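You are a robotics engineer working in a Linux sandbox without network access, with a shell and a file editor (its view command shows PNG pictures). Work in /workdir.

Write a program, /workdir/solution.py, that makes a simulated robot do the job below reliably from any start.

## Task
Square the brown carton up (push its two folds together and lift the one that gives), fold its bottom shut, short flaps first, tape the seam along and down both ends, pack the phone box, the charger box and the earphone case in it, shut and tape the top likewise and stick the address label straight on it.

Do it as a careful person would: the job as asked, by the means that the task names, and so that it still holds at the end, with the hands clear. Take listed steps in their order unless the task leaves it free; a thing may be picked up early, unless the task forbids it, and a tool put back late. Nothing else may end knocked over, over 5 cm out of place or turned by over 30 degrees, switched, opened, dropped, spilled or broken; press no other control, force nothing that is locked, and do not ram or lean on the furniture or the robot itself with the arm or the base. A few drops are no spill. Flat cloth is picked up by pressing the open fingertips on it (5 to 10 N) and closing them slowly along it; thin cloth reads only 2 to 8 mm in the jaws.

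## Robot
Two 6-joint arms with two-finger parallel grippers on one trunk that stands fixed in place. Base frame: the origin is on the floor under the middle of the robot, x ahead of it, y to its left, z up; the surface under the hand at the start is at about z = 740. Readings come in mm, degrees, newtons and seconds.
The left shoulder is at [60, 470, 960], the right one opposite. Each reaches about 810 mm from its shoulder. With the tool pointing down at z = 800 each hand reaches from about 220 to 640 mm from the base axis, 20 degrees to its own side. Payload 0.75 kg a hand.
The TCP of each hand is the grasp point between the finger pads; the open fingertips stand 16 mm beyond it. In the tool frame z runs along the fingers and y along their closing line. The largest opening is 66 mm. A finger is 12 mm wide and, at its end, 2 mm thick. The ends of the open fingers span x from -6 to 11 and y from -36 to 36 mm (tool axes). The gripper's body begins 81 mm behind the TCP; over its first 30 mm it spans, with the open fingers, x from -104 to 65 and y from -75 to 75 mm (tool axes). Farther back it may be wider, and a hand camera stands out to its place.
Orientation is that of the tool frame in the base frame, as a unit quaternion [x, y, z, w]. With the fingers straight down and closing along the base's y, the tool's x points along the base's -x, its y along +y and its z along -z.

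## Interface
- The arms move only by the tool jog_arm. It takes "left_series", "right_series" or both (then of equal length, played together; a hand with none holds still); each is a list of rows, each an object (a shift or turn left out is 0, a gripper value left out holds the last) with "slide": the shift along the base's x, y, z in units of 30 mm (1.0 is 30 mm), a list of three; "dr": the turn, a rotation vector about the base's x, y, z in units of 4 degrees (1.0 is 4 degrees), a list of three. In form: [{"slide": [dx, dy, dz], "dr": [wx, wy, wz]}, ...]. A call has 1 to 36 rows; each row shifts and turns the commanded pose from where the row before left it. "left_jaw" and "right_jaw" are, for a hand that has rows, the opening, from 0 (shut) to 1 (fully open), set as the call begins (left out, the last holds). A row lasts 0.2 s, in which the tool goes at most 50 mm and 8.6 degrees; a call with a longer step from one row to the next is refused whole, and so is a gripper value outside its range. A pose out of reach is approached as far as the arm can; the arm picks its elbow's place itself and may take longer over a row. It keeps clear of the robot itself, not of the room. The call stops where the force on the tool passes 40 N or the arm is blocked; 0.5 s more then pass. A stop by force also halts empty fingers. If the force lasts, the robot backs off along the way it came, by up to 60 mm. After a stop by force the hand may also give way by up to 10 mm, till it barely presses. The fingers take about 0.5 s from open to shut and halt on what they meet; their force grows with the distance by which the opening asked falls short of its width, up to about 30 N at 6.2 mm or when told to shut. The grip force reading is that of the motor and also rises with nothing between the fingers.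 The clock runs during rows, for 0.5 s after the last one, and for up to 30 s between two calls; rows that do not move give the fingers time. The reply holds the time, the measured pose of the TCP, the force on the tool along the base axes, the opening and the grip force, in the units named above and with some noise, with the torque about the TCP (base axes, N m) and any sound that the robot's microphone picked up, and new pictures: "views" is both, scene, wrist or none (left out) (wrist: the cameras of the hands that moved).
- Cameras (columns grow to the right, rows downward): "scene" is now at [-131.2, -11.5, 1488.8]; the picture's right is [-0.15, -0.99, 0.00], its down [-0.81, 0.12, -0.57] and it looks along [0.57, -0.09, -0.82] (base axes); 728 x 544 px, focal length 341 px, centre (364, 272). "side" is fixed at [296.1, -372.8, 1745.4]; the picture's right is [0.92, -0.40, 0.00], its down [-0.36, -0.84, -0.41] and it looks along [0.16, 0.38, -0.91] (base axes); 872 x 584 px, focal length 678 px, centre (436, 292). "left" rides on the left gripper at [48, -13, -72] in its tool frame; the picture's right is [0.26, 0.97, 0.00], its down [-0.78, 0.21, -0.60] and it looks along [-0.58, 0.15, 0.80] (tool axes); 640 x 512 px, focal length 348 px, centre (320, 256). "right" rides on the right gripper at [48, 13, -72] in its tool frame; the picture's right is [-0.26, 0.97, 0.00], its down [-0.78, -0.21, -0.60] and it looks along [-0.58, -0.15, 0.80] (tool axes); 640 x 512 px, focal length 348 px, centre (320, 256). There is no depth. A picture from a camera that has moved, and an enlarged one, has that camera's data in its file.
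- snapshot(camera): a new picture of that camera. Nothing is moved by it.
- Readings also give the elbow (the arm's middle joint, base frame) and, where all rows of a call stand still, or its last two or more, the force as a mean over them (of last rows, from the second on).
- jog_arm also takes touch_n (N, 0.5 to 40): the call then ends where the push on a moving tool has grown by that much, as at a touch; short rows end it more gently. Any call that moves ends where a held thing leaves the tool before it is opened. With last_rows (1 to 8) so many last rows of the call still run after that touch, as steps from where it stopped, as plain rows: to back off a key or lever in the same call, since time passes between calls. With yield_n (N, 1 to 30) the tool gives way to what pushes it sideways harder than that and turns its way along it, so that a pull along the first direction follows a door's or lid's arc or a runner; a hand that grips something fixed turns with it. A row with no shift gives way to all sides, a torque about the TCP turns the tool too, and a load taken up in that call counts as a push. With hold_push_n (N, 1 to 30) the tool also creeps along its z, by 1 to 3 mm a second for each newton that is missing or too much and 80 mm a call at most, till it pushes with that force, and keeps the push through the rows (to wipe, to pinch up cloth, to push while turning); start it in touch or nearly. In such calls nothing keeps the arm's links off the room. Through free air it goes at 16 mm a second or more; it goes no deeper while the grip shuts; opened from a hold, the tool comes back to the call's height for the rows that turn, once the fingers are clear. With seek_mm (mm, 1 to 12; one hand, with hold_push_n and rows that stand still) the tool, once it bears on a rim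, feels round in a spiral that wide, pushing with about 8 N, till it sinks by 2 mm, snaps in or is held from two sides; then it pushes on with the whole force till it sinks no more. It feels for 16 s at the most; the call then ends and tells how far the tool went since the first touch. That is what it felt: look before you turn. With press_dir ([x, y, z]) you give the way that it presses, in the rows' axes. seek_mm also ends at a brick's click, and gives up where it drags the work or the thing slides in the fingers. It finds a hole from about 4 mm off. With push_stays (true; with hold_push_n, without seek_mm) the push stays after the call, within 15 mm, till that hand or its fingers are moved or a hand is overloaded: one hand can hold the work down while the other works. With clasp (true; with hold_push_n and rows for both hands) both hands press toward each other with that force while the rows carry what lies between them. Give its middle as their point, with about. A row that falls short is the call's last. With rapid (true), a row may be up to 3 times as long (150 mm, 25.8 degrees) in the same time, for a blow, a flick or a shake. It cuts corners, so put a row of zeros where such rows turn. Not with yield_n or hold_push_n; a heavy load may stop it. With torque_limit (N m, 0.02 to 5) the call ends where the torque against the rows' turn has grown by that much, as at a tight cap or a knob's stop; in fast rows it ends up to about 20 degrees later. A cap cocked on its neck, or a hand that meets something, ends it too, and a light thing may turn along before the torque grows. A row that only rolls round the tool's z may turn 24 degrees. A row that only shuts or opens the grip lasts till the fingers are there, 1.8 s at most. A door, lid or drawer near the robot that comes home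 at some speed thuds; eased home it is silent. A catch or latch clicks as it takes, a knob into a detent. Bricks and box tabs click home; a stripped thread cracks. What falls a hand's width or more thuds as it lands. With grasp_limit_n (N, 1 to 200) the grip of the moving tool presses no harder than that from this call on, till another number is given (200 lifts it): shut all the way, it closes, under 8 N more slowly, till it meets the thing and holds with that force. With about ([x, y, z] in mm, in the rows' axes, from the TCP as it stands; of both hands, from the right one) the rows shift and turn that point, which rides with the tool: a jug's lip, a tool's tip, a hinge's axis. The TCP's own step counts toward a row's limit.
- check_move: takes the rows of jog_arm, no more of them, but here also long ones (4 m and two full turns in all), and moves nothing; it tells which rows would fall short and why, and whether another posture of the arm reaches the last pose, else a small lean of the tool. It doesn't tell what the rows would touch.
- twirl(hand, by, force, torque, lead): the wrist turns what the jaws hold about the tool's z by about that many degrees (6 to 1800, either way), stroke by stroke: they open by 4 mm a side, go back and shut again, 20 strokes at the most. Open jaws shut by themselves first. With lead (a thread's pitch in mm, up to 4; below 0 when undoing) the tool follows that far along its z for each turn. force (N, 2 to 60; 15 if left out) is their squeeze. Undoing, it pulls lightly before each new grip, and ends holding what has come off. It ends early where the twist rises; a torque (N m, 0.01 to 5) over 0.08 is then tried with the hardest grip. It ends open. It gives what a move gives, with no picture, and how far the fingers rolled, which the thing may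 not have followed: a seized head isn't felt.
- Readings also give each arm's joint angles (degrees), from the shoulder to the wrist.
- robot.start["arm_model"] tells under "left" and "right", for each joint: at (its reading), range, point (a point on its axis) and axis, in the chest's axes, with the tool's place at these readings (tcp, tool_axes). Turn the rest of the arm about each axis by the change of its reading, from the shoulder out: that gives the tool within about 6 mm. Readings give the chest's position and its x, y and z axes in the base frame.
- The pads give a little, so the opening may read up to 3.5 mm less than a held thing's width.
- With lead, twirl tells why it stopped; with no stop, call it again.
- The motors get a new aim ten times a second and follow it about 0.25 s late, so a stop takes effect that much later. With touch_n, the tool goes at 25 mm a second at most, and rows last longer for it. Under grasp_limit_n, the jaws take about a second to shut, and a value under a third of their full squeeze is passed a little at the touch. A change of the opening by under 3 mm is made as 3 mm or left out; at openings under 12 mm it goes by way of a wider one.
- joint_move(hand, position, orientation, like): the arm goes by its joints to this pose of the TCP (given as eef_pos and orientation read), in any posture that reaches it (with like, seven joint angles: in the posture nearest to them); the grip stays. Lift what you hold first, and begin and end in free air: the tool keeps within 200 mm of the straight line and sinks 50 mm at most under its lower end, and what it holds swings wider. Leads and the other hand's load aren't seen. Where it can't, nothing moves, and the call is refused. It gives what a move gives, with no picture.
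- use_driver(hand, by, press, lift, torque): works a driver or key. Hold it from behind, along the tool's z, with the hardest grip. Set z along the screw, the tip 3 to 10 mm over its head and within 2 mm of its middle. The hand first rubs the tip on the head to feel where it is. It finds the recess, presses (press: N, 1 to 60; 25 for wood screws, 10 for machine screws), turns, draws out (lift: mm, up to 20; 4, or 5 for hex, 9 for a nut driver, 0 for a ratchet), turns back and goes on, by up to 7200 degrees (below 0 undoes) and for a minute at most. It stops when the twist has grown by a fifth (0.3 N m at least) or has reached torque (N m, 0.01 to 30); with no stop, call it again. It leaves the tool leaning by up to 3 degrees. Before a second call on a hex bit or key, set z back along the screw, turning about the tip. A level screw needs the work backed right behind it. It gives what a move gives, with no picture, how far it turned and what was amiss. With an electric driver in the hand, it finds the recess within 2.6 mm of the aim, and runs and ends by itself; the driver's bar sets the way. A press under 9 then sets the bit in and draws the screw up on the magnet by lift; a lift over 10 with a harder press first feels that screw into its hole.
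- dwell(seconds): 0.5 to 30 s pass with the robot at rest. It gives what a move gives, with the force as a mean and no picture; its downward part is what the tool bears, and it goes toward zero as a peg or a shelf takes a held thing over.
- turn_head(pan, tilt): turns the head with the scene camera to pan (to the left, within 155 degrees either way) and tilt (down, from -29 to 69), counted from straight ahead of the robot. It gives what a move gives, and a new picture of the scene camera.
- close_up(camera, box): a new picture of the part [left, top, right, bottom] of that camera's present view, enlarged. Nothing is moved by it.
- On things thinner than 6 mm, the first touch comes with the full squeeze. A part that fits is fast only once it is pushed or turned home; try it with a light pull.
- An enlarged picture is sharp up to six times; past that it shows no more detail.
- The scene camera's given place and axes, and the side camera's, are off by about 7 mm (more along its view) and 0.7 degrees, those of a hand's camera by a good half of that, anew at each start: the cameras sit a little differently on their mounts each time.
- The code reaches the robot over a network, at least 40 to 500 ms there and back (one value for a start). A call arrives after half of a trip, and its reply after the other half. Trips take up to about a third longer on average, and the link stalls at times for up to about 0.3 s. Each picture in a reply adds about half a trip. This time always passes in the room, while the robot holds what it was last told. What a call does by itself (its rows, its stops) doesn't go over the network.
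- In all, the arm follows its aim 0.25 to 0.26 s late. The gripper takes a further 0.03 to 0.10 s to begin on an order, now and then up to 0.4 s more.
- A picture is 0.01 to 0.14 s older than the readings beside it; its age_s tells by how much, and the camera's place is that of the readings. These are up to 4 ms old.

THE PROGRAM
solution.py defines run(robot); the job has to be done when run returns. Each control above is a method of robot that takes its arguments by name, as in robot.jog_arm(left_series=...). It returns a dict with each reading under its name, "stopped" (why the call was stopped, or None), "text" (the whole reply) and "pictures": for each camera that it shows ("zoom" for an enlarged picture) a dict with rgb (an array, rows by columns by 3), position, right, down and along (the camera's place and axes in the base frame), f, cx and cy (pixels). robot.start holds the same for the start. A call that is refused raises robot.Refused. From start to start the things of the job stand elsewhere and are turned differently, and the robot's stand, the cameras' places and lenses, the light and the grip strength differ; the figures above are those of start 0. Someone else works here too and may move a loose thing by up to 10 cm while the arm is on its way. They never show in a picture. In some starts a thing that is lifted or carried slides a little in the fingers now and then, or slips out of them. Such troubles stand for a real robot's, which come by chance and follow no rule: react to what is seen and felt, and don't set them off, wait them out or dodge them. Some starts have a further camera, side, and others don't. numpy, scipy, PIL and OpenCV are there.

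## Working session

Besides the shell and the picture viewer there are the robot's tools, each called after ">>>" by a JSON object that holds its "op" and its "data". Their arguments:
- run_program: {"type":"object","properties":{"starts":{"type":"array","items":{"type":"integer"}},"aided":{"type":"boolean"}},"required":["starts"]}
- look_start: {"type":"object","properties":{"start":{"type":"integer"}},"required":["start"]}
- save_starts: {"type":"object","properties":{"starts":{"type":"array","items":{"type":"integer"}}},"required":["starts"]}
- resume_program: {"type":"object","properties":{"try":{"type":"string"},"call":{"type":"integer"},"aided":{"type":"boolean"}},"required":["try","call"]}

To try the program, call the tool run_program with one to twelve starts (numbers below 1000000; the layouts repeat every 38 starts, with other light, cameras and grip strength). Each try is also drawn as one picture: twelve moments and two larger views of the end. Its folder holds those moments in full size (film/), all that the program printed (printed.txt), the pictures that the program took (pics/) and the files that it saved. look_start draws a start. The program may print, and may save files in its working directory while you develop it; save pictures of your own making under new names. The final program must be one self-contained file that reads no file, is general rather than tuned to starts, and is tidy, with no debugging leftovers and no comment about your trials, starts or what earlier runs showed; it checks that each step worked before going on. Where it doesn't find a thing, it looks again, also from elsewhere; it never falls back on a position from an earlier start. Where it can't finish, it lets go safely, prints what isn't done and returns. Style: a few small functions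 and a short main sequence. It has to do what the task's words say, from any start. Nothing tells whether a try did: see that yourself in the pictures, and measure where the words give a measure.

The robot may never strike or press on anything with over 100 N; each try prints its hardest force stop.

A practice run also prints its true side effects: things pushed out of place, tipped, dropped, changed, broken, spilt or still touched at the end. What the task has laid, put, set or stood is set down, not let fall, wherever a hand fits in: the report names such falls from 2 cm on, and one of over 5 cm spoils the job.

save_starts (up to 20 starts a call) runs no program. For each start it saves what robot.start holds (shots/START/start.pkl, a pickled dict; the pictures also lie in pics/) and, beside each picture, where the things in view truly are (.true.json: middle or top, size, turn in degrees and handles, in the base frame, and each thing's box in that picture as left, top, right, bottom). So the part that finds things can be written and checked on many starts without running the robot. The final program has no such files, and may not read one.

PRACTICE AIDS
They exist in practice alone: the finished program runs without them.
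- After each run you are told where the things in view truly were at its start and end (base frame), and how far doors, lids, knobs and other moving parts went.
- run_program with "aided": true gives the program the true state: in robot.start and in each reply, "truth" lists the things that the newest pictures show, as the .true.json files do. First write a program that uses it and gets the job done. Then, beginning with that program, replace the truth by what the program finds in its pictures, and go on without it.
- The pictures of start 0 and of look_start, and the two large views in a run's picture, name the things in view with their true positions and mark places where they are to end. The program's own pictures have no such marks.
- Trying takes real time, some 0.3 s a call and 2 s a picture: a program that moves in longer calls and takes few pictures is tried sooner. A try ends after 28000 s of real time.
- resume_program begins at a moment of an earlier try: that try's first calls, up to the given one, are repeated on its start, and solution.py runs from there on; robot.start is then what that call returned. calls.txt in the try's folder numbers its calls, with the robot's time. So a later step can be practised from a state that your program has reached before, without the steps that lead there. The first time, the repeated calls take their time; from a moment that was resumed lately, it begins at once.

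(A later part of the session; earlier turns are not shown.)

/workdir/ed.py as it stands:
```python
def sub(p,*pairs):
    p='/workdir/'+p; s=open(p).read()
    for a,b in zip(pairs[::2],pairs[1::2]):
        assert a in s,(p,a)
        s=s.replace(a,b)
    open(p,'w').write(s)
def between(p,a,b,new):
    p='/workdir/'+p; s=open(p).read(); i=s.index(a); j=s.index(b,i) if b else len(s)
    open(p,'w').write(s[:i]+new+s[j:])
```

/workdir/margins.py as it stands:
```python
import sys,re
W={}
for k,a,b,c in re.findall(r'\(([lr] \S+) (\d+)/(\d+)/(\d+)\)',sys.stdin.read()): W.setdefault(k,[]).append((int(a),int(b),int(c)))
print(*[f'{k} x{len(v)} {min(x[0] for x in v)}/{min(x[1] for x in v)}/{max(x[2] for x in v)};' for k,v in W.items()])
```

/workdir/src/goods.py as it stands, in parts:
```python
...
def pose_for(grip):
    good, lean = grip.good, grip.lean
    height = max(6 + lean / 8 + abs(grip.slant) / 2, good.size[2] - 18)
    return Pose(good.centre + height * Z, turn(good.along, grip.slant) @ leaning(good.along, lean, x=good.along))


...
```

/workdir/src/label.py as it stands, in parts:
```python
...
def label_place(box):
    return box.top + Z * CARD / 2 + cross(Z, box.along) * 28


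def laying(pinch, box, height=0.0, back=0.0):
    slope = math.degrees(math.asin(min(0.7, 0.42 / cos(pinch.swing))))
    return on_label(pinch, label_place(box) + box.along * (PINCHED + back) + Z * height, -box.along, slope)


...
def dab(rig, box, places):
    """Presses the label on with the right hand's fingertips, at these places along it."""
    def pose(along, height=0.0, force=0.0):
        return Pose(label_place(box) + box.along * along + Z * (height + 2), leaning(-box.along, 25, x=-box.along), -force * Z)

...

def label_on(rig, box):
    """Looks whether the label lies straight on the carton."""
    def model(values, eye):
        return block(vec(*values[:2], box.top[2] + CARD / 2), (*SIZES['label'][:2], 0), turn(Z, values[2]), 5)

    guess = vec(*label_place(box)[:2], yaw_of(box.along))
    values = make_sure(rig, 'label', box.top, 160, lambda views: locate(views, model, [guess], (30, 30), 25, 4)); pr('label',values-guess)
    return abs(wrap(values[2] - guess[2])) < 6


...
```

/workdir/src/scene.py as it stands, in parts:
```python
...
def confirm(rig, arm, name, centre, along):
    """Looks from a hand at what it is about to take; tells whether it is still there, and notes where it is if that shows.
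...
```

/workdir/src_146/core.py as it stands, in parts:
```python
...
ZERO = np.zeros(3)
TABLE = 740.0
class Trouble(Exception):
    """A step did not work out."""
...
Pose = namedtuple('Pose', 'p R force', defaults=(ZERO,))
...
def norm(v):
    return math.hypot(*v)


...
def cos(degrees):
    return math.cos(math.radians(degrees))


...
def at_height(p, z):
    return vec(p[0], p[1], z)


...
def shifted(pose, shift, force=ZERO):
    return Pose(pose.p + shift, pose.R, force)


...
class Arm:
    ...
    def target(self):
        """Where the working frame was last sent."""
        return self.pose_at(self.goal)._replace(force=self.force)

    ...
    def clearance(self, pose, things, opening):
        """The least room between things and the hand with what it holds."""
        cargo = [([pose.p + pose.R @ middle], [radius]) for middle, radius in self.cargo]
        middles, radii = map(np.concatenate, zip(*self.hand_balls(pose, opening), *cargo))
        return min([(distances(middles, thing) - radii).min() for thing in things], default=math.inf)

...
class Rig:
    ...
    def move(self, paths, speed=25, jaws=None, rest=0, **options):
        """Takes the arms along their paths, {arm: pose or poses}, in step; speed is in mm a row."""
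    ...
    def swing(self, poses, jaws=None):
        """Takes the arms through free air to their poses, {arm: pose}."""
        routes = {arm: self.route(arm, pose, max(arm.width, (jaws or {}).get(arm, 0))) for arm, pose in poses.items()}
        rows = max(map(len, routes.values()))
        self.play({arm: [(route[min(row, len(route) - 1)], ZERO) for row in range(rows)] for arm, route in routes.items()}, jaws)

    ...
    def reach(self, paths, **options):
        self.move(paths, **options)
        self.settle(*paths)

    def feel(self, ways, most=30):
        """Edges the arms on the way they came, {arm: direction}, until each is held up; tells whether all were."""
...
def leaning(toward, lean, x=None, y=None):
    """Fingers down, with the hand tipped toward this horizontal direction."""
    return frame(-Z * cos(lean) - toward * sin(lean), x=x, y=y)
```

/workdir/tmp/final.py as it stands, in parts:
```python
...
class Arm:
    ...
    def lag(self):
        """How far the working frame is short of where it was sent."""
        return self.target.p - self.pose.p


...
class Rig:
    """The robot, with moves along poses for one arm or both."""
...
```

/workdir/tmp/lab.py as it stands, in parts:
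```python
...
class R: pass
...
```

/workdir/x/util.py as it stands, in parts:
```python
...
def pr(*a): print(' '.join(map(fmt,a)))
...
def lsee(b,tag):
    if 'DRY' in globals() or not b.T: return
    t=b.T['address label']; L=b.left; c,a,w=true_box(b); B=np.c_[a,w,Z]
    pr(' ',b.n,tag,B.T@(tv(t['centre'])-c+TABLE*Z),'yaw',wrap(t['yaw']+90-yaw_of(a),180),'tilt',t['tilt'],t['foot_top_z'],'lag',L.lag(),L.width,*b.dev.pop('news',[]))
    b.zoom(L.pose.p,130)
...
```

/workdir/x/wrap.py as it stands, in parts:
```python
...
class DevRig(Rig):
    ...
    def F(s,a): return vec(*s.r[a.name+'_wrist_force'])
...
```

```bash
cd /workdir && cat src/tape.py
```

```text
# ---------------------------------------------------------------- taping

GUN_WEIGHT, ROLLER, LEG = 5.0, 12.0, 52.0
GUN_GRIP, GUN_TAIL, GUN_LEAN = GUN_HANDLE + 48 * X, GUN_HANDLE - 24 * X, 41
GUN_BALLS = [(vec(-8, 8, 0), 32), (GUN_HUB, 60)]
END_WALL = LONG / 2 + CARD + ROLLER
TAPE_MARK = 0.14        # by how much the colour of tape differs from the card's at least


def raised_gun(gun, angle):
    """The gun with its handle raised by angle and swung round, and its roller drawn in along the table."""
    R = turn(Z, 0.3 * angle) @ gun.R @ turn(Y, angle)
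    return Pose(gun.p + (0.3 * Y - 1.6 * gun.R[:, 0]) * angle + Z * (8 * sin(angle) + GUN_HEIGHT * (cos(angle) - 1)), R)


def on_handle(gun, lean, flip=1, roll=0):
    """The fingertips round the gun's handle, with the hand tipped back by lean."""
    R = gun.R @ turn(X, roll) @ frame(X * sin(lean) - Z * cos(lean), y=-Y * flip)
    return Pose(gun.p + gun.R @ (GUN_GRIP - 3 * Z) + R @ FINGERTIPS.p, R)


def backed_off(pose, distance):
    return shifted(pose, -distance * pose.R[:, 2])


def first_clear(rig, paths, others=()):
    """The first of some paths that the right hand can come in to and follow, clear of the wall and others, if any."""
    def clear(pose):
        return rig.right.reaches(pose) and rig.right.clearance(pose, [rig.scene.wall, *others], 60) > 5

    return next((path for path in paths if all(map(clear, [backed_off(path[0], 75), backed_off(path[0], 40), *path]))), None)


def gun_lift(rig, gun):
    """The fingertips' path from round the handle of the lying gun till it stands steeply, if the arm has one.

    Held out flat, the gun would droop in the jaws; this way it turns in them only till the hand's angle suits the stroke.
    """
    paths = ([on_handle(raised_gun(gun, angle), min(lean + angle, GUN_LEAN), roll=roll) for angle in range(0, 71, 10)]
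             for roll, lean in product((0, 4), (30, 26, 22, 34)))
    return first_clear(rig, paths)


def grip_gun(rig, pose):
    """Shuts the right hand on the handle of the lying gun; tells whether it has it."""
    hand = rig.right
    rig.swing({hand: shifted(backed_off(pose, 75), 15 * Y)}, jaws={hand: 60})
    rig.reach({hand: backed_off(pose, 40)})
    rig.reach({hand: pose}, speed=15)
    rig.grip(hand, 0); rig.show('gripped',hand)
    if abs(hand.width - 21) < 6:
        rig.scene.gun = None
        return True
    let_go_of_gun(rig, rig.scene.gun)
    return False


def let_go_of_gun(rig, gun):
    hand, rig.scene.gun = rig.right, gun
    hand.release()
    rig.grip(hand, 60)
    rig.move({hand: backed_off(hand.target, 75)})


def slide_gun(rig, goals):
    """Slides the lying gun along the table by its handle, to the first of some goals that it can; tells whether there was one."""
    def handle(gun):
        return Pose(gun.p + gun.R @ GUN_GRIP, turn(Z, yaw_of(gun.R[:, 0])))

    for goal in goals:
        stops = [blend(handle(rig.scene.gun), handle(goal), part) for part in np.linspace(0, 1, 7)]
        stops = [Pose(p - R @ GUN_GRIP, R) for p, R, _ in stops]
        paths = ([on_handle(stop, lean, flip) for stop in stops] for flip in (-1, 1) for lean in (10, 25, 40, -10, -25))
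        if path := first_clear(rig, paths, [rig.scene.carton]):
            if grip_gun(rig, path[0]):
                rig.move({rig.right: path + [shifted(path[-1], ZERO, unit(path[-1].p - path[-2].p))]}, speed=10); hsee(rig,'slid')
                let_go_of_gun(rig, goal)
            return True
    return False


def roomier(gun, home):
    """Ways for a gun that has fallen awkwardly to lie nearer to its home and more as it did, the nearest first."""
    here, there = (pose.p + pose.R @ GUN_GRIP for pose in (gun, home))
    yaw, twist = yaw_of(gun.R[:, 0]), wrap(yaw_of(home.R[:, 0]) - yaw_of(gun.R[:, 0]))
    return [lying_gun(GUN_GRIP, *(here + (there + 70 * Y - here) * part)[:2], yaw + twist * turned, gun.R[2, 2] < 0)
            for turned, part in product((1, 0.6, 0.3, 0), (1, 0.5))]


def handier(rig, gun):
    """The ways for the gun to lie from which the hand can well lift it, the nearest first."""
    def shifted_round(back, aside, twist):
        return Pose(gun.p + vec(-back, aside, 0), turn(Z, twist) @ gun.R)

    for option in sorted(product((0, 40, 80, 120), (0, 20, 40, 60, 80), range(0, 50, 4)), key=vec(1, 1, 2).dot):
        if all(gun_lift(rig, shifted_round(*option + error)) for error in (ZERO, vec(-10, 0, -5), vec(0, -8, 2))):
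            yield shifted_round(*option)


def take_gun(rig):
    """Picks the tape gun up; gives how it lay, and the path along which it was raised."""
    hand, scene = rig.right, rig.scene
    for _ in range(6):
        hub = scene.gun.p + scene.gun.R @ GUN_HUB
        ahead = turn(Z, 28) @ -hand.homeward(hub)
        rig.swing({hand: hand.raised(Pose(hub + 28 * ahead, leaning(-ahead, 28, x=ahead)), 160)}, jaws={hand: 66})
        if confirm(rig, hand, 'tape gun', hub, scene.gun.R[:, 0]):
            gun, path = scene.gun, gun_lift(rig, scene.gun)
            scene.gun_home = scene.gun_home or gun
            if not path:
                slide_gun(rig, handier(rig, gun))
            elif grip_gun(rig, path[0]):
                rig.move({hand: path[:3]}, speed=10, grasp_limit_n=16)
                rig.move({hand: path[3:]}, speed=10, jaws={hand: 0}, grasp_limit_n=200)
                hand.hold(shifted(raised_gun(gun, 70), -hand.lag()), GUN_WEIGHT, GUN_BALLS)
                return gun, path
        find(rig, 'tape gun')
    raise Trouble('the tape gun cannot be picked up')


def carrying(low, high):
    """The gun's path between standing on the table and hanging beside the carton, on which it stays too steep to droop."""
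    sweep = (yaw_of(high.R[:, 2]) - yaw_of(low.R[:, 2])) % 360
    turned = high._replace(R=turn(Z, -sweep) @ high.R)
    return [Pose(at_height(low.p + (high.p - low.p) * part ** 1.5, ramp(part, 0, low.p[2], 0.1, low.p[2] + 35, 0.7, high.p[2])),
                 turn(Z, sweep * part) @ blend(low, turned, part).R) for part in np.linspace(0, 1, 11)]


def return_gun(rig, gun, path, high):
    hand = rig.right
    rig.move({hand: carrying(shifted(hand.holding_at(path[-1]), 5 * Z), high)[::-1]})
    hand.release()
    rig.move({hand: path[::-1]}, speed=10, rest=2)
    let_go_of_gun(rig, gun)


def hoisting(gun, flip, lean, drag):
    """The fingertips' path from round the tail of the lying gun till it stands on its roller, pivoting in the jaws."""
    def fingertips(angle):
        R = leaning(-along, lean * max(0, 1 - angle / 88), y=cross(Z, along) * flip)
        edge = tail + along * (length - drag * min(1, angle / 32))
        return Pose(edge + turn(cross(Z, along), angle) @ (24 * Z - length * along) + R @ FINGERTIPS.p, R)

    along, tail, length = level(yaw_of(gun.R[:, 0])), at_height(gun.p + gun.R @ GUN_TAIL, TABLE), ROLLER - GUN_TAIL[0]
    return [fingertips(angle) for angle in range(0, 97, 8)]


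def plan_hoist(rig, guns, flip):
    """The first of some ways to lie from which the gun can be hoisted, and the path; None if there is none."""
    others = [rig.scene.carton, *rig.scene.feeder, *rig.scene.goods.values()]
    for gun in guns:
        paths = (hoisting(gun, flip, lean, drag) for drag in range(0, 241, 40) for lean in (25, 10, 38, -5, -20, -35))
        if path := first_clear(rig, (path for path in paths if gap(Thing(path[-1].p, X, (140, 140)), others) > 0), others):
            return gun, path
    return None


def hoist_gun(rig, home):
    """Lets the gun hang from its tail, and lays it down again near its home, the right side up; tells whether there was a way."""
    hand, gun, handle = rig.right, rig.scene.gun, home.p + home.R @ GUN_HANDLE
    goals = [lying_gun(GUN_HANDLE, handle[0] - back, handle[1] + 30, yaw_of(home.R[:, 0]) + twist)
             for back in (0, 60) for twist in (0, 20, 40)]
    plans = ((plan_hoist(rig, [gun], flip), plan_hoist(rig, goals, flip * round(gun.R[2, 2]))) for flip in (1, -1))
    for (_, up), (goal, down) in islice(filter(all, plans), 1):
        if grip_gun(rig, up[0]):
            hand.hold(hand.pose, GUN_WEIGHT, [(190 * Z, 60)])
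            rig.move({hand: up + [shifted(up[-1], 25 * Z)]}, speed=12); hsee(rig,'up')
            rig.swing({hand: shifted(down[-1], 25 * Z)}); hsee(rig,'over')
            rig.move({hand: down[::-1]}, speed=12, rest=2); hsee(rig,'down')
            let_go_of_gun(rig, goal)
        return True
    return False


def bring_gun_home(rig):
    """Sees to it that the gun, if it was taken, lies as it did."""
    for _ in range(8):
        home = rig.scene.gun_home
        if not home:
            return
        gun = find_fallen_gun(rig)
        turned = norm(turn_between(gun.R, home.R))
        if norm(gun.p + gun.R @ GUN_HUB - home.p - home.R @ GUN_HUB) < 20 and turned < 10:
            rig.scene.gun_home = None
        elif not (turned < 60 and slide_gun(rig, [home]) or hoist_gun(rig, home) or slide_gun(rig, roomier(gun, home))):
            break
    raise Trouble('the tape gun cannot be laid back')


def slipped(gun, values):
    """The held gun's pose after it has turned about the place where it is gripped, and slid."""
    R = gun.R @ rotation(values[:3])
    return Pose(gun.p + gun.R @ (GUN_GRIP + values[3:]) - R @ GUN_GRIP, R)


def match_gun(views, gun):
    """How far the gun has turned and slid from this pose; its roll, which shows best, is matched first."""
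    def model(values, eye):
        return gun_at(slipped(gun, values), eye)

    def with_roll_in_place(droop):
        values = np.r_[droop * Y, ZERO]
        scores = agreement(views, model, values, 4, slides @ gun.R.T)
        return Match(values + np.r_[ZERO, slides[scores.argmax()]], scores.max())

    slides = np.array(list(product(steps(16, 4), steps(12, 4), steps(12, 4))))
    guesses = sorted(map(with_roll_in_place, range(-18, 25, 3)), key=lambda guess: -guess.score)
    return best_of(refine(views, model, guess.values, vec(2, 5, 2, 6, 4, 4)) for guess in guesses[:4])


def sight_gun(rig):
    """Looks how the gun sits in the hand: it droops as it is lifted, and may slide."""
    hand = rig.right
    for _ in range(3):
        views = [look_at(rig, rig.head, hand.pose.p + hand.pose.R @ GUN_HUB, 200), look(rig, rig.left.camera)]
        match = match_gun(views, hand.pose)
        if match.score > SURE['held gun']:
            hand.hold(slipped(hand.pose, match.values), GUN_WEIGHT, GUN_BALLS)
            return
    raise Trouble('the tape gun has slipped in the hand')


def beside_seam(box):
    """The left hand's shut fingers on the far long flap, clear of the gun."""
    far = cross(box.along, Z)
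    toward = unit(far + 0.7 * box.along)
    return Pose(box.top + far * 52 + box.along * 20 + 6 * Z, leaning(toward, 45, x=toward))


class Stroke:
    """The roller's run over a carton: up one end wall, along the seam and down the other."""

    def __init__(self, rig, box, press):
        self.rig, self.press, self.aside, self.stop = rig, press, 0.0, None
        self.axes = np.c_[box.along, cross(Z, box.along), Z]
        self.origin = box.top + Z * CARD / 2

    def pose(self, along, up, tilt, ahead=0.0, down=0.0):
        """The roller this far along the seam and above the shut flaps, the handle tilted forward, pressing."""
        R = self.axes @ frame(Y, x=-Z * cos(tilt) - X * sin(tilt))
        return Pose(self.origin + self.axes @ vec(along, self.aside, up), R, self.axes @ vec(ahead, 0, -down))

    def place(self):
        """Where the roller is: along the seam, across it and above the flaps."""
        return (self.rig.right.pose.p - self.origin) @ self.axes

    def go(self, *stops):
        """Moves through some stops; tells what was heard."""
        self.rig.heard.clear()
        self.stop = stops[-1]
        self.rig.move({self.rig.right: [self.pose(*stop) for stop in stops]}, speed=10); gsee(self.rig,np.round(stops[-1]),self.rig.scene.box)
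        return self.rig.heard

    def roll(self, along):
        """Rolls on along the top; the roller runs where it points, so it is steered back to the seam."""
        self.aside = float(np.clip(self.aside - 0.7 * self.place()[1], -18, 18))
        self.go((along, ROLLER, ramp(along, -95, -25, -50, 0, 20, 15, 100, 42), 1, self.press))

    def lay(self, *places):
        for along in places:
            self.origin = self.origin + Z * 0.8 * (self.place()[2] - ROLLER)
            self.roll(along)

    def climb(self):
        """Lays the first leg, rolls over the edge and lays half of the seam."""
        press = 0.85 * self.press
        self.go((-150, 15, -24), (-END_WALL - 27, -LEG, -40), (-END_WALL - 15, -LEG, -46))
        self.rig.settle(self.rig.right)
        self.go((-END_WALL, -LEG, -46), (-END_WALL, -LEG, -46, press))
        self.origin = self.origin + self.axes[:, 0] * (self.place()[0] + END_WALL)
        self.go((-END_WALL, -25, -44, press), (-END_WALL, -8, -35, press))
        wall = self.place()[0]
        for up in range(-2, 26, 3):
            self.go((-END_WALL, up, -35, ramp(up, -2, press, 4, 5)))
            if self.place()[0] > wall + 9:
                break
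        self.lay(*(along for along in (-95, -70, -45, -15) if along > self.place()[0]))

    def finish(self):
        """Rolls on till the roller drops over the far edge, lays the second leg and cuts the tape."""
        press = 0.85 * self.press
        self.lay(15, 45, 72, 95)
        for along in range(101, 170, 6):
            self.roll(along)
            if self.place()[2] < ROLLER - 7:
                break
        self.aside = 0.0
        self.go((END_WALL + 5, -4, 48, 0, 1), (END_WALL + 3, -18, 53))
        self.go((END_WALL, -18, 53, -press, 1))
        wall = self.place()[0]
        self.go((wall, -LEG, 53, -press))
        for tilt in range(46, 28, -4):
            if 'snap' in self.go((wall, -LEG, tilt, -press)):
                break

    def leave(self):
        """Takes the roller off the carton and up."""
        if self.stop:
            (along, _, up), tilt = self.place(), self.stop[2]
            out = math.copysign(1, along)
            if up < 0:
                self.go((along + 10 * out, up, tilt), (along + 26 * out, up, 32 * out), (along + 24 * out, 0, 30 * out))
            self.go((along, 42, 0.45 * tilt))


def tape_seam(rig, press):
    """Tapes the seam that the left hand holds shut, and lays the gun back."""
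    (left, right), box = rig.arms, rig.scene.box
    stroke = Stroke(rig, box, press)
    gun, path = take_gun(rig)
    beside = stroke.pose(-150, 36, -12)
    try:
        rig.move({right: carrying(right.target, beside)})
        sight_gun(rig)
        stroke.climb()
        press_on(rig, beside_seam(box), 0)
        stroke.finish()
    finally:
        if right.load:
            stroke.leave()
            rig.move({left: shifted(left.target, 80 * Z)})
            rig.retire(left)
            return_gun(rig, gun, path, beside)


def tape_marks(view, points, across):
    """By how much the colour just beside each of the points differs from that of the card farther out, on both sides."""
    rows = np.array([[point + across * aside for aside in (-13, 13, -36, 36)] for point in points])
    shades = cv2.GaussianBlur(np.log(view.rgb + np.float32(12)), (0, 0), 2)
    shades = cv2.remap(shades, np.float32(view.pixels(rows)), None, cv2.INTER_LINEAR)
    return np.linalg.norm(shades[:, :2] - shades[:, 2:], axis=-1).min(1) * view.shows(rows).all(1)


def is_taped(rig):
    """Looks whether tape lies along the shut seam and down both ends; glare may hide it from one side."""
    box = find_box(rig, rig.scene.box._replace(flaps=SHUT, taped=True))
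    seam, across = [box.top + box.along * x for x in steps(100, 13)], cross(Z, box.along)
    on_seam, on_ends = tape_marks(look_at(rig, rig.head, box.top, 150), seam, across), np.zeros((2, 3))
    for arm, on_end in zip(rig.arms, on_ends):
        end = box.top + box.along * arm.side * (LONG / 2 + CARD)
        for swing, height in ((0, 110), (25, 170)):
            if min(on_end) < TAPE_MARK:
                out = turn(Z, swing) @ unit(box.along * arm.side + arm.homeward(end))
                rig.swing({arm: arm.camera.aiming(end + out * 170 + height * Z, end - 25 * Z)}, jaws={arm: 66})
                view = look(rig, arm.camera)
                on_seam = np.maximum(on_seam, tape_marks(view, seam, across))
                on_end[:] = np.maximum(on_end, tape_marks(view, [end - Z * depth for depth in (14, 23, 32)], across))
        rig.retire(arm)
    pr('   tape',on_seam.min()*100,on_ends*100)
    return min(on_seam.min(), on_ends.min()) > TAPE_MARK


def seal(rig, fold):
    """Shuts the upper flaps, which fold gets ready, and tapes them."""
    def shut_by():
        return min(rig.scene.box.flaps[1::2])

    presses = [12, 11, 9]
    while shut_by() < 76 or not is_taped(rig):
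        if not presses:
            raise Trouble('the tape does not stick')
        if rig.scene.box.taped:
            find_box(rig, rig.scene.box._replace(taped=False), *SIDES)
        if shut_by() < 45:
            fold(rig)
        elif shut_by() < 76:
            push_long_flaps(rig, *rig.arms)
        hold_shut(rig)
        tape_seam(rig, presses.pop())
        bring_gun_home(rig)
```

```bash
cd /workdir && cat > tmp/e.py <<'EOF'
from ed import *
sub('src/tape.py', "if confirm(rig, hand, 'tape gun', hub, scene.gun.R[:, 0]):", "if confirm(rig, hand, 'tape gun', at_height(hub, TABLE), scene.gun.R[:, 0]):")
sub('src/goods.py', "good.size[2] - 18)", "good.size[2] - 17)")
EOF
PYTHONPATH=. python3 tmp/e.py; ./mk.py x/m1.py | tail -3; python3 tmp/lab.py
```

```text
dry 25 ok 397 (l views_of 41/95/15)
0 | (1, 0, 20) 7 rail 26 | (1, -10, 20) 7 rail 24
1 | (1, 0, 20) 7 rail 26 | (-1, 0, 20) 7 rail 26
2 | (1, -10, 25) 7 rail 24 | (-1, -30, 20) 6 rail 14
3 | (-1, 0, 20) 7 rail 26 | (-1, 0, 20) 7 rail 26
4 | (1, 0, 20) 7 rail 26 | (-1, 0, 20) 7 rail 26
5 | (1, 0, 20) 7 rail 26 | (1, 0, 20) 7 rail 26
6 | (-1, 0, 20) 7 rail 26 | (-1, -10, 20) 7 rail 24
7 | (1, 0, 20) 7 rail 26 | (-1, -10, 20) 7 rail 24
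8 | (-1, -60, 45) -11 rail -11 | (-1, -60, 45) -11 rail -11
9 | (1, 0, 20) 7 rail 26 | (-1, 0, 20) 7 rail 26
10 | (-1, 0, 20) 7 rail 26 | (-1, 0, 20) 7 rail 26
11 | (-1, 0, 20) 7 rail 26 | (-1, 0, 20) 7 rail 26
12 | (1, 0, 20) 7 rail 26 | (-1, 0, 20) 7 rail 26
13 | (1, 10, 20) 7 rail 24 | (1, 10, 20) 7 rail 24
14 | (1, 0, 20) 7 rail 26 | (-1, 0, 20) 7 rail 26
15 | (-1, 0, 20) 7 rail 26 | (-1, 0, 20) 7 rail 26
16 | (-1, -10, 20) 7 rail 24 | (-1, -10, 20) 7 rail 24
17 | (1, -10, 30) 7 rail 24 | (-1, -50, 20) -0 rail -0
18 | (1, -10, 20) 7 rail 24 | (1, -10, 20) 7 rail 24
19 | (1, 0, 20) 7 rail 26 | (1, 0, 20) 7 rail 26
20 | (1, 0, 20) 7 rail 26 | (-1, 0, 20) 7 rail 26
21 | (1, 0, 20) 7 rail 26 | (1, 0, 20) 7 rail 26
22 | (-1, -30, 20) 6 rail 14 | (-1, -30, 20) 6 rail 14
23 | (-1, 0, 20) 7 rail 26 | (-1, 0, 20) 7 rail 26
24 | (-1, 0, 20) 7 rail 26 | (-1, 0, 20) 7 rail 26
25 | (-1, 0, 20) 7 rail 26 | (-1, 0, 20) 7 rail 26
26 | (1, 0, 20) 7 rail 26 | (-1, 0, 20) 7 rail 26
27 | (1, 0, 20) 7 rail 26 | (1, 0, 20) 7 rail 26
28 | (-1, -10, 20) 7 rail 24 | (-1, -10, 20) 7 rail 24
29 | (1, 0, 20) 7 rail 26 | (-1, 0, 20) 7 rail 26
30 | (-1, 0, 20) 7 rail 26 | (-1, 0, 20) 7 rail 26
31 | (1, -10, 20) 7 rail 24 | (1, -10, 20) 7 rail 24
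32 | (-1, 0, 20) 7 rail 26 | (-1, 0, 20) 7 rail 26
33 | (1, 10, 20) 7 rail 24 | (1, 10, 20) 7 rail 24
34 | (-1, -30, 20) 6 rail 14 | (-1, -30, 20) 6 rail 14
35 | (1, -10, 25) 7 rail 24 | (1, -30, 20) 6 rail 14
36 | (1, 10, 20) 7 rail 24 | (1, 10, 20) 7 rail 24
37 | (-1, 0, 20) 7 rail 26 | (-1, 0, 20) 7 rail 26
-60 1 25:-21/-21/1 35:-15/-15/0 45:-12/-12/0 55:-10/-10/1 65:-9/-9/1 75:-9/-9/1
-60 -1 25:-21/-21/1 35:-15/-15/1 45:-12/-12/1 55:-4/-4/1 65:8/6/1 75:19/6/1
-50 1 25:-9/-9/1 35:-3/-3/0 45:1/1/0 55:6/6/1 65:7/6/1 75:9/6/1
-50 -1 25:-9/-9/1 35:-3/-3/1 45:1/1/1 55:11/6/1 65:23/6/1 75:34/6/1
-40 1 25:-1/-1/1 35:8/6/1 45:14/6/0 55:21/7/1 65:24/7/1 75:27/7/1
-40 -1 25:-1/-1/1 35:8/6/1 45:14/6/1 55:24/7/1 65:36/7/1 75:45/7/1
-30 1 25:9/3/1 35:18/7/1 45:25/7/0 55:35/7/1 65:40/7/1 75:44/7/1
-30 -1 25:9/3/1 35:18/7/1 45:25/7/1 55:35/7/1 65:47/7/1 75:59/7/1
```

```bash
cd /workdir && cat > tmp/e.py <<'EOF'
from ed import *
sub('src/label.py', "math.asin(min(0.7, 0.42 / cos(pinch.swing)))", "math.asin(min(0.8, 0.44 / cos(pinch.swing)))")
between('src/label.py', "    def pose(along, height=0.0, force=0.0):", "def label_on(", '''    def over(along, height):
        return Pose(label_place(box) + box.along * along + Z * height, leaning(-box.along, 25, x=-box.along))

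    hand = rig.right
    if norm(hand.target.p - over(places[0], 0).p) > 60:
        rig.swing({hand: over(places[0], 60)}, jaws={hand: 36})
    for along in places:
        rig.reach({hand: over(along, 16)}, speed=15)
        rig.move({hand: over(along, 9)}, speed=8)
        if not rig.feel({hand: -Z}):
            raise Trouble('the carton is not under the fingers')
        rig.move({hand: [shifted(hand.target, ZERO, -3 * Z), shifted(hand.target, ZERO, -3 * Z), over(along, 16)]}, speed=8)


def lay_label(rig, pinch):
    """Lets the label's hanging end down on the carton, as low as the hand fits, and presses it on from there."""
    left, box = rig.left, rig.scene.box
    low = 10 + max(0, 4 - left.clearance(laying(pinch, box, 10), [rig.scene.carton], 0))
    rig.swing({left: laying(pinch, box, 110)})
    rig.reach({left: laying(pinch, box, 75)}); lsee(rig,'over')
    rig.move({left: [laying(pinch, box, *stop) for stop in ((50, 10), (30, 4), (low, 1))]}, speed=8); lsee(rig,'10')
    dab(rig, box, (-49, -35, -21, -7)); lsee(rig,'dabbed')
    rig.move({left: laying(pinch, box, low + 6, 1)}, jaws={left: 14}, rest=3)
    rig.move({left: laying(pinch, box, low + 8, 45)}, speed=6); lsee(rig,'out')
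    rig.move({left: laying(pinch, box, 100, 60)})
    dab(rig, box, (7, 21, 35, 49)); lsee(rig,'done')


''')
EOF
cat ed.py; PYTHONPATH=. python3 tmp/e.py; sed -n 45,90p src/label.py; cat dry.py | head -120
```

```text
def sub(p,*pairs):
    p='/workdir/'+p; s=open(p).read()
    for a,b in zip(pairs[::2],pairs[1::2]):
        assert a in s,(p,a)
        s=s.replace(a,b)
    open(p,'w').write(s)
def between(p,a,b,new):
    p='/workdir/'+p; s=open(p).read(); i=s.index(a); j=s.index(b,i) if b else len(s)
    open(p,'w').write(s[:i]+new+s[j:])
        rig.swing({hand: hand.raised(peeling(pinch, label)[0], 80)}, jaws={hand: 50})
        if confirm(rig, hand, 'label', label.centre, label.along):
            before, at, *off = peeling(pinch, rig.scene.label)
            rig.reach({hand: before}, jaws={hand: 36})
            rig.reach({hand: at}, speed=10); lsee(rig,'at')
            rig.grip(hand, 0)
            rig.move({hand: off[0]}, speed=6); lsee(rig,'pull')
            rig.move({hand: off[1]}, speed=10); lsee(rig,'off')
            return pinch
        find(rig, 'label')
    raise Trouble('the label cannot be picked up')


def dab(rig, box, places):
    """Presses the label on with the right hand's fingertips, at these places along it."""
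    def over(along, height):
        return Pose(label_place(box) + box.along * along + Z * height, leaning(-box.along, 25, x=-box.along))

    hand = rig.right
    if norm(hand.target.p - over(places[0], 0).p) > 60:
        rig.swing({hand: over(places[0], 60)}, jaws={hand: 36})
    for along in places:
        rig.reach({hand: over(along, 16)}, speed=15)
        rig.move({hand: over(along, 9)}, speed=8)
        if not rig.feel({hand: -Z}):
            raise Trouble('the carton is not under the fingers')
        rig.move({hand: [shifted(hand.target, ZERO, -3 * Z), shifted(hand.target, ZERO, -3 * Z), over(along, 16)]}, speed=8)


def lay_label(rig, pinch):
    """Lets the label's hanging end down on the carton, as low as the hand fits, and presses it on from there."""
    left, box = rig.left, rig.scene.box
    low = 10 + max(0, 4 - left.clearance(laying(pinch, box, 10), [rig.scene.carton], 0))
    rig.swing({left: laying(pinch, box, 110)})
    rig.reach({left: laying(pinch, box, 75)}); lsee(rig,'over')
    rig.move({left: [laying(pinch, box, *stop) for stop in ((50, 10), (30, 4), (low, 1))]}, speed=8); lsee(rig,'10')
    dab(rig, box, (-49, -35, -21, -7)); lsee(rig,'dabbed')
    rig.move({left: laying(pinch, box, low + 6, 1)}, jaws={left: 14}, rest=3)
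    rig.move({left: laying(pinch, box, low + 8, 45)}, speed=6); lsee(rig,'out')
    rig.move({left: laying(pinch, box, 100, 60)})
    dab(rig, box, (7, 21, 35, 49)); lsee(rig,'done')


def label_on(rig, box):
    """Looks whether the label lies straight on the carton."""
    def model(values, eye):
#!/usr/bin/env python3
"""kinematic dry run of solution.py (ideal arms, ideal perception): dry.py [layouts]"""
import sys,io,contextlib,pickle,os,traceback
os.chdir('/workdir'); sys.path.insert(0,'.'); from tab import truth
G={'__name__':'sol','DRY':True}; exec(compile(open('solution.py').read(),'solution.py','exec'),G); globals().update({k:v for k,v in G.items() if k[0]!='_'})
exec(open('x/fake.py').read())
play=Rig.play; warn={}
def fake(s,tracks,jaws=None,**k):
    for arm,t in tracks.items():
        Q=np.array([q for q,f in t])
        if Q[:,4].min()<11 or Q[:,2].min()<44 or abs(Q[:,[3,5]]).max()>163:
            f=sys._getframe()
            while f.f_code.co_name in('fake','play','move','swing','reach','grip','settle','feel','retire','go','roll','leave'): f=f.f_back
            warn.setdefault(f'{arm.name[0]} {f.f_code.co_name}',f'{Q[:,2].min():.0f}/{Q[:,4].min():.0f}/{abs(Q[:,[3,5]]).max():.0f}')
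    if s.right in tracks and s.scene.gun_home or s.scene.gun:
        a=s.right; r=min([a.clearance(a.pose_at(q),[s.scene.wall],a.width) for q,f in tracks.get(a,[])[::2]],default=99)
        if r<4:
            f=sys._getframe()
            while f.f_code.co_name in('fake','play','move','swing','reach','grip','settle','feel','go','roll','leave'): f=f.f_back
            warn.setdefault(f'WALL {f.f_code.co_name}',round(r))
    play(s,tracks,jaws,**k)
    for arm in s.arms: arm.joints=arm.goal
    for arm,w in (jaws or {}).items():
        arm.width=min(w,66); f=sys._getframe()
        while f and f.f_code.co_name not in('take','grip_gun','take_gun','take_label'): f=f.f_back
        if f and not w: arm.width=f.f_locals['grip'].good.size[1] if f.f_code.co_name=='take' else 21 if 'gun' in f.f_code.co_name else 0
Rig.play=fake
for n in map(int,sys.argv[1:] or [25]):
    d=pickle.load(open(f'shots/{n}/start.pkl','rb')); T={k.replace('brown carton ',''):v for k,v in truth(n).items()}; warn.clear()
    if 'back wall' not in T: c=T['brown carton']; T['back wall']={'axis':level(c['yaw']-90),'centre':tv(c['centre'])+150*level(c['yaw'])}
    g=pickle.load(open('tmp/guns.pkl','rb'))[n]; T['blue tape gun']=g
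    if 'GUN' in os.environ:
        u=np.random.default_rng(n+int(os.environ['GUN'])).uniform(-1,1,3); T['blue tape gun']={'centre':g['centre']+vec(15*u[0],6*u[1],0),'yaw':g['yaw']+3*u[2]}
    W.clear(); W['n']=n; W['scene']=true_scene(T); W['scene'].side=g['side']; W['scene'].back={3:612,6:624,13:632,31:630,33:620,5:660,7:660}.get(n,696); W['rng']=np.random.default_rng([n,int(os.environ.get('FUZZ',0))])
    class Fake:
        class Refused(Exception): pass
        start=d
        def __getattr__(s,n): return lambda **k: dict(stopped=None,text='',pictures=dict(d['pictures'],zoom=d['pictures']['scene']))
    try: run(Fake()); r='ok'
    except Exception as e: r=repr(e)+' '+' < '.join(f'{f.name}:{f.lineno}' for f in traceback.extract_tb(e.__traceback__)[:2:-1] if f.name not in('<lambda>','steps_of'))
    print('dry',n,r,DEV[0].n,*[f'({k} {v})' for k,v in warn.items()],flush=True)
```

```bash
cd /workdir && grep -n "feel" x/*.py | head; cat x/fake.py | head -60; cat dryall.sh; cat mk.py
```

```text
x/s3.py:7:        b.feel({R:-Z}); b.show((P,lean),R)
x/s4.py:8:        b.move(up(70),jaws={L:0,R:op}); b.reach(up(40)); b.move(up(10),speed=15); b.feel({L:-Z,R:-Z})
x/w1.py:8:        print(b.feel({h:-Y},most=120)); b.show('wall',h)
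W={}
def stub(f): G[f.__name__[1:]]=f
@stub
def _calibrate(b):
    if 'FUZZ' in os.environ:
        for a in b.arms: a.set_offsets(W['rng'].uniform(-1,1,6)*(2,1,1,5,5,5))
@stub
def _survey(b): b.retire(); b.scene=W['scene']
@stub
def _find(b,k):
    if k in W: b.scene.note(k,(*W[k].centre[:2],yaw_of(W[k].along)+90*(W[k].size[0]<W[k].size[1])))
@stub
def _find_fallen_gun(b): b.retire(); return b.scene.gun
@hook
def _slide_gun(old,b,gs): g=b.scene.gun; r=old(b,gs); warn.setdefault('slide',np.round([*(b.scene.gun.p-g.p)[:2],norm(turn_between(g.R,b.scene.gun.R))])); return r
@stub
def _confirm(b,arm,k,*a):
    if 'MOVE' not in os.environ or k not in STOWAGE or W.get('moved'): return True
    r=W.setdefault('mr',np.random.default_rng([W['n'],int(os.environ['MOVE'])]))
    if r.random()<(.5 if b.scene.box else .85): return True
    s=b.scene; g=s.goods[k]; W['moved']=1
    for _ in range(300):
        n=Thing(g.centre+level(r.uniform(0,360))*r.uniform(40,100),turn(Z,r.uniform(-12,12))@g.along,g.size)
        if gap(n,[t for t in s.obstacles() if t is not g and t is not s.label]+Clearing(b,[]).bounds)>4 and norm(n.centre[:2]-(60,470))<680:
            warn['moved']=k[:4],'box' if s.box else 'flat',n.centre[:2].round().tolist(),round(yaw_of(n.along)); s.goods[k]=n; return False
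    return True
@hook
def _put_down(old,b,grip): W[next(k for k in STOWAGE if SIZES[k][2]==grip.good.size[2] and max(SIZES[k])==max(grip.good.size))]=grip.good; old(b,grip)
@hook
def _drag(old,b,paths,press):
    old(b,paths,press); p=list(paths.values())[0]
    for k,g in b.scene.goods.items():
        if p[0].p[2]>760 and distances(p[0].p[None],g)[0]<1: W[k]=g._replace(centre=g.centre+p[-1].p-p[0].p); warn['slid']=k[:4],round(norm(p[-1].p-p[0].p))
@hook
def _drag_paths(old,arm,stops): W['flat']=stops[-1]; return old(arm,stops)
@stub
def _find_flat(b):
    if 'flat' in W: b.scene.note_tube(*(W['flat'][0]-75*W['flat'][1])[:2],yaw_of(W['flat'][1]),2)
@stub
def _find_tube(b): t=b.scene.tube._replace(opening=92); b.scene.note_tube(*roof_of(t)[:2],yaw_of(t.along),92)
@stub
def _lies_in_carton(b,k): list(views_of(b,b.scene.box.top-40*Z,180)); return True
@stub
def _find_box(b,box,*a,**k):
    if 'FUZZ' in os.environ and (a or k) and not b.left.busy and not b.right.busy:
        u=W['rng'].uniform(-1,1,3); box=box._replace(top=box.top+vec(u[0],u[1],0)*9,along=turn(Z,6*u[2])@box.along)
    b.scene.note_box(box); return box
@stub
def _sight_gun(b):
    if W.get('work') is not b.right.work: b.right.hold(slipped(b.right.pose,vec(0,float(os.environ.get('DROOP',0)),0,0,0,0)),5,GUN_BALLS); W['work']=b.right.work
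@hook
def _Stroke(old,*a):
    s=old(*a); go=s.go
    s.place=lambda: (lambda p:p+X*20*(-2<p[2]<10 and p[0]<0)-Z*10*(p[0]>118))((s.rig.right.pose.p-s.origin)@s.axes)
    s.go=lambda *st:(go(*st),['rip'])[1]
    return s
@stub
def _tape_marks(v,p,a): return np.ones(len(p))
@stub
def _label_on(b,box): return True
#!/bin/bash
cd /workdir; (python3 dry.py $(seq 0 2 37) > tmp/d0.txt &  python3 dry.py $(seq 1 2 37) > tmp/d1.txt; wait); cat tmp/d0.txt tmp/d1.txt | grep ^dry | sort -k2 -n | grep -E "${1:-untidy|Trouble|Error|WALL|Dropped}" | sed "s/< attempt.*job:[0-9]*//" | cut -c1-230 | head -12; cat tmp/d0.txt tmp/d1.txt | python3 margins.py; echo done
#!/usr/bin/env python3
# mk.py [run:call] experiment.py : all of src/ + x/util.py + experiment + harness
import sys,pickle,base64,glob,py_compile,os
os.chdir('/workdir'); a=sys.argv[1:]; st=''
if ':' in a[0]:
    r,c=a.pop(0).split(':'); r,_,s=r.partition('_'); d=glob.glob(f'runs/{int(r):03d}_start{s or "*"}')[0]
    log=pickle.load(open(d+'/state.pkl','rb')); c=int(c) if c else max(log)
    st=base64.b64encode(log[c]).decode(); print(d,c)
src=[f'src/{n}.py' for n in open('src/ORDER').read().split()]
open('solution.py','w').write(''.join(open(f).read()+'\n' for f in src+['x/util.py']+a)+f'STATE={st!r}\n'+open('x/wrap.py').read())
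py_compile.compile('solution.py',doraise=True)
os.system('python3 dry.py')
```

```bash
cd /workdir && cat >> x/fake.py <<'EOF'
_feel=Rig.feel
Rig.feel=lambda s,ways,most=30:(_feel(s,ways,min(most,15)),True)[1]
EOF
cat > tmp/e.py <<'EOF'
from ed import *
sub('src/label.py', "            raise Trouble('the carton is not under the fingers')\n", "            raise Trouble('the carton is not under the fingers')\n        'DRY' in globals() or pr('dab',along,hand.pose.p[2]-box.top[2],hand.lag(),rig.F(hand))\n")
EOF
PYTHONPATH=. python3 tmp/e.py; sed -n 1,60p final.py; ./mk.py x/m1.py; time ./dryall.sh
```

```text
#!/usr/bin/env python3
"""builds the clean solution.py from src/"""
import re,os,ast,sys
os.chdir('/workdir')
s='\n\n'.join(open(f'src/{n}.py').read().rstrip('\n')+'\n' for n in open('src/ORDER').read().split())
s=re.sub(r"; (flaps|gsee|fsee|psee|lsee|hsee|inlook|rig\.show|rig\.zoom|pr|dev_trouble)\(.*$|; 'DRY' in .*$","",s,flags=re.M)
s=re.sub(r"^ *pr\(.*\n","",s,flags=re.M)
s=re.sub(r"\n{4,}","\n\n\n",s)
open(sys.argv[1] if sys.argv[1:] else 'solution.py','w').write(s)
t=ast.parse(s); import builtins,collections
used=collections.Counter(n.id for n in ast.walk(t) if isinstance(n,ast.Name) and isinstance(n.ctx,ast.Load))+collections.Counter(n.attr for n in ast.walk(t) if isinstance(n,ast.Attribute) and isinstance(n.ctx,ast.Load))
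made={n.id for n in ast.walk(t) if isinstance(n,ast.Name) and isinstance(n.ctx,ast.Store)}|{n.name for n in ast.walk(t) if isinstance(n,(ast.FunctionDef,ast.ClassDef,ast.ExceptHandler))}|{n.arg for n in ast.walk(t) if isinstance(n,ast.arg)}|{(a.asname or a.name) for n in ast.walk(t) if isinstance(n,(ast.Import,ast.ImportFrom)) for a in n.names}
print('unused',sorted(k for k in made|{n.attr for n in ast.walk(t) if isinstance(n,ast.Attribute) and isinstance(n.ctx,ast.Store)} if k and not used[k]))
print('undefined',sorted({n.id for n in ast.walk(t) if isinstance(n,ast.Name)}-made-set(dir(builtins))))
for f in ast.walk(t):
    if isinstance(f,ast.FunctionDef):
        L={n.id for n in ast.walk(f) if isinstance(n,ast.Name) and isinstance(n.ctx,ast.Load)}
        u={n.id for n in ast.walk(f) if isinstance(n,ast.Name) and isinstance(n.ctx,ast.Store)}|{a.arg for a in f.args.args}
        if u-L-{'_','self'}: print('local',f.name,u-L-{'_','self'})
L=s.split('\n'); print(len(L),'lines;',sum(len(l)>130 for l in L),'over 130;',[i+1 for i,l in enumerate(L) if re.search(r'\w\); \w',l) and '"""' not in l and '#' not in l])
dry 25 ok 440 (l views_of 41/95/15) (l lay_label 92/28/163)
l views_of x38 41/95/15; l lay_label x12 77/28/164; l push_short_flaps x1 44/58/10;
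done
real	4m48.985s
user	8m47.849s
sys	0m0.449s
```

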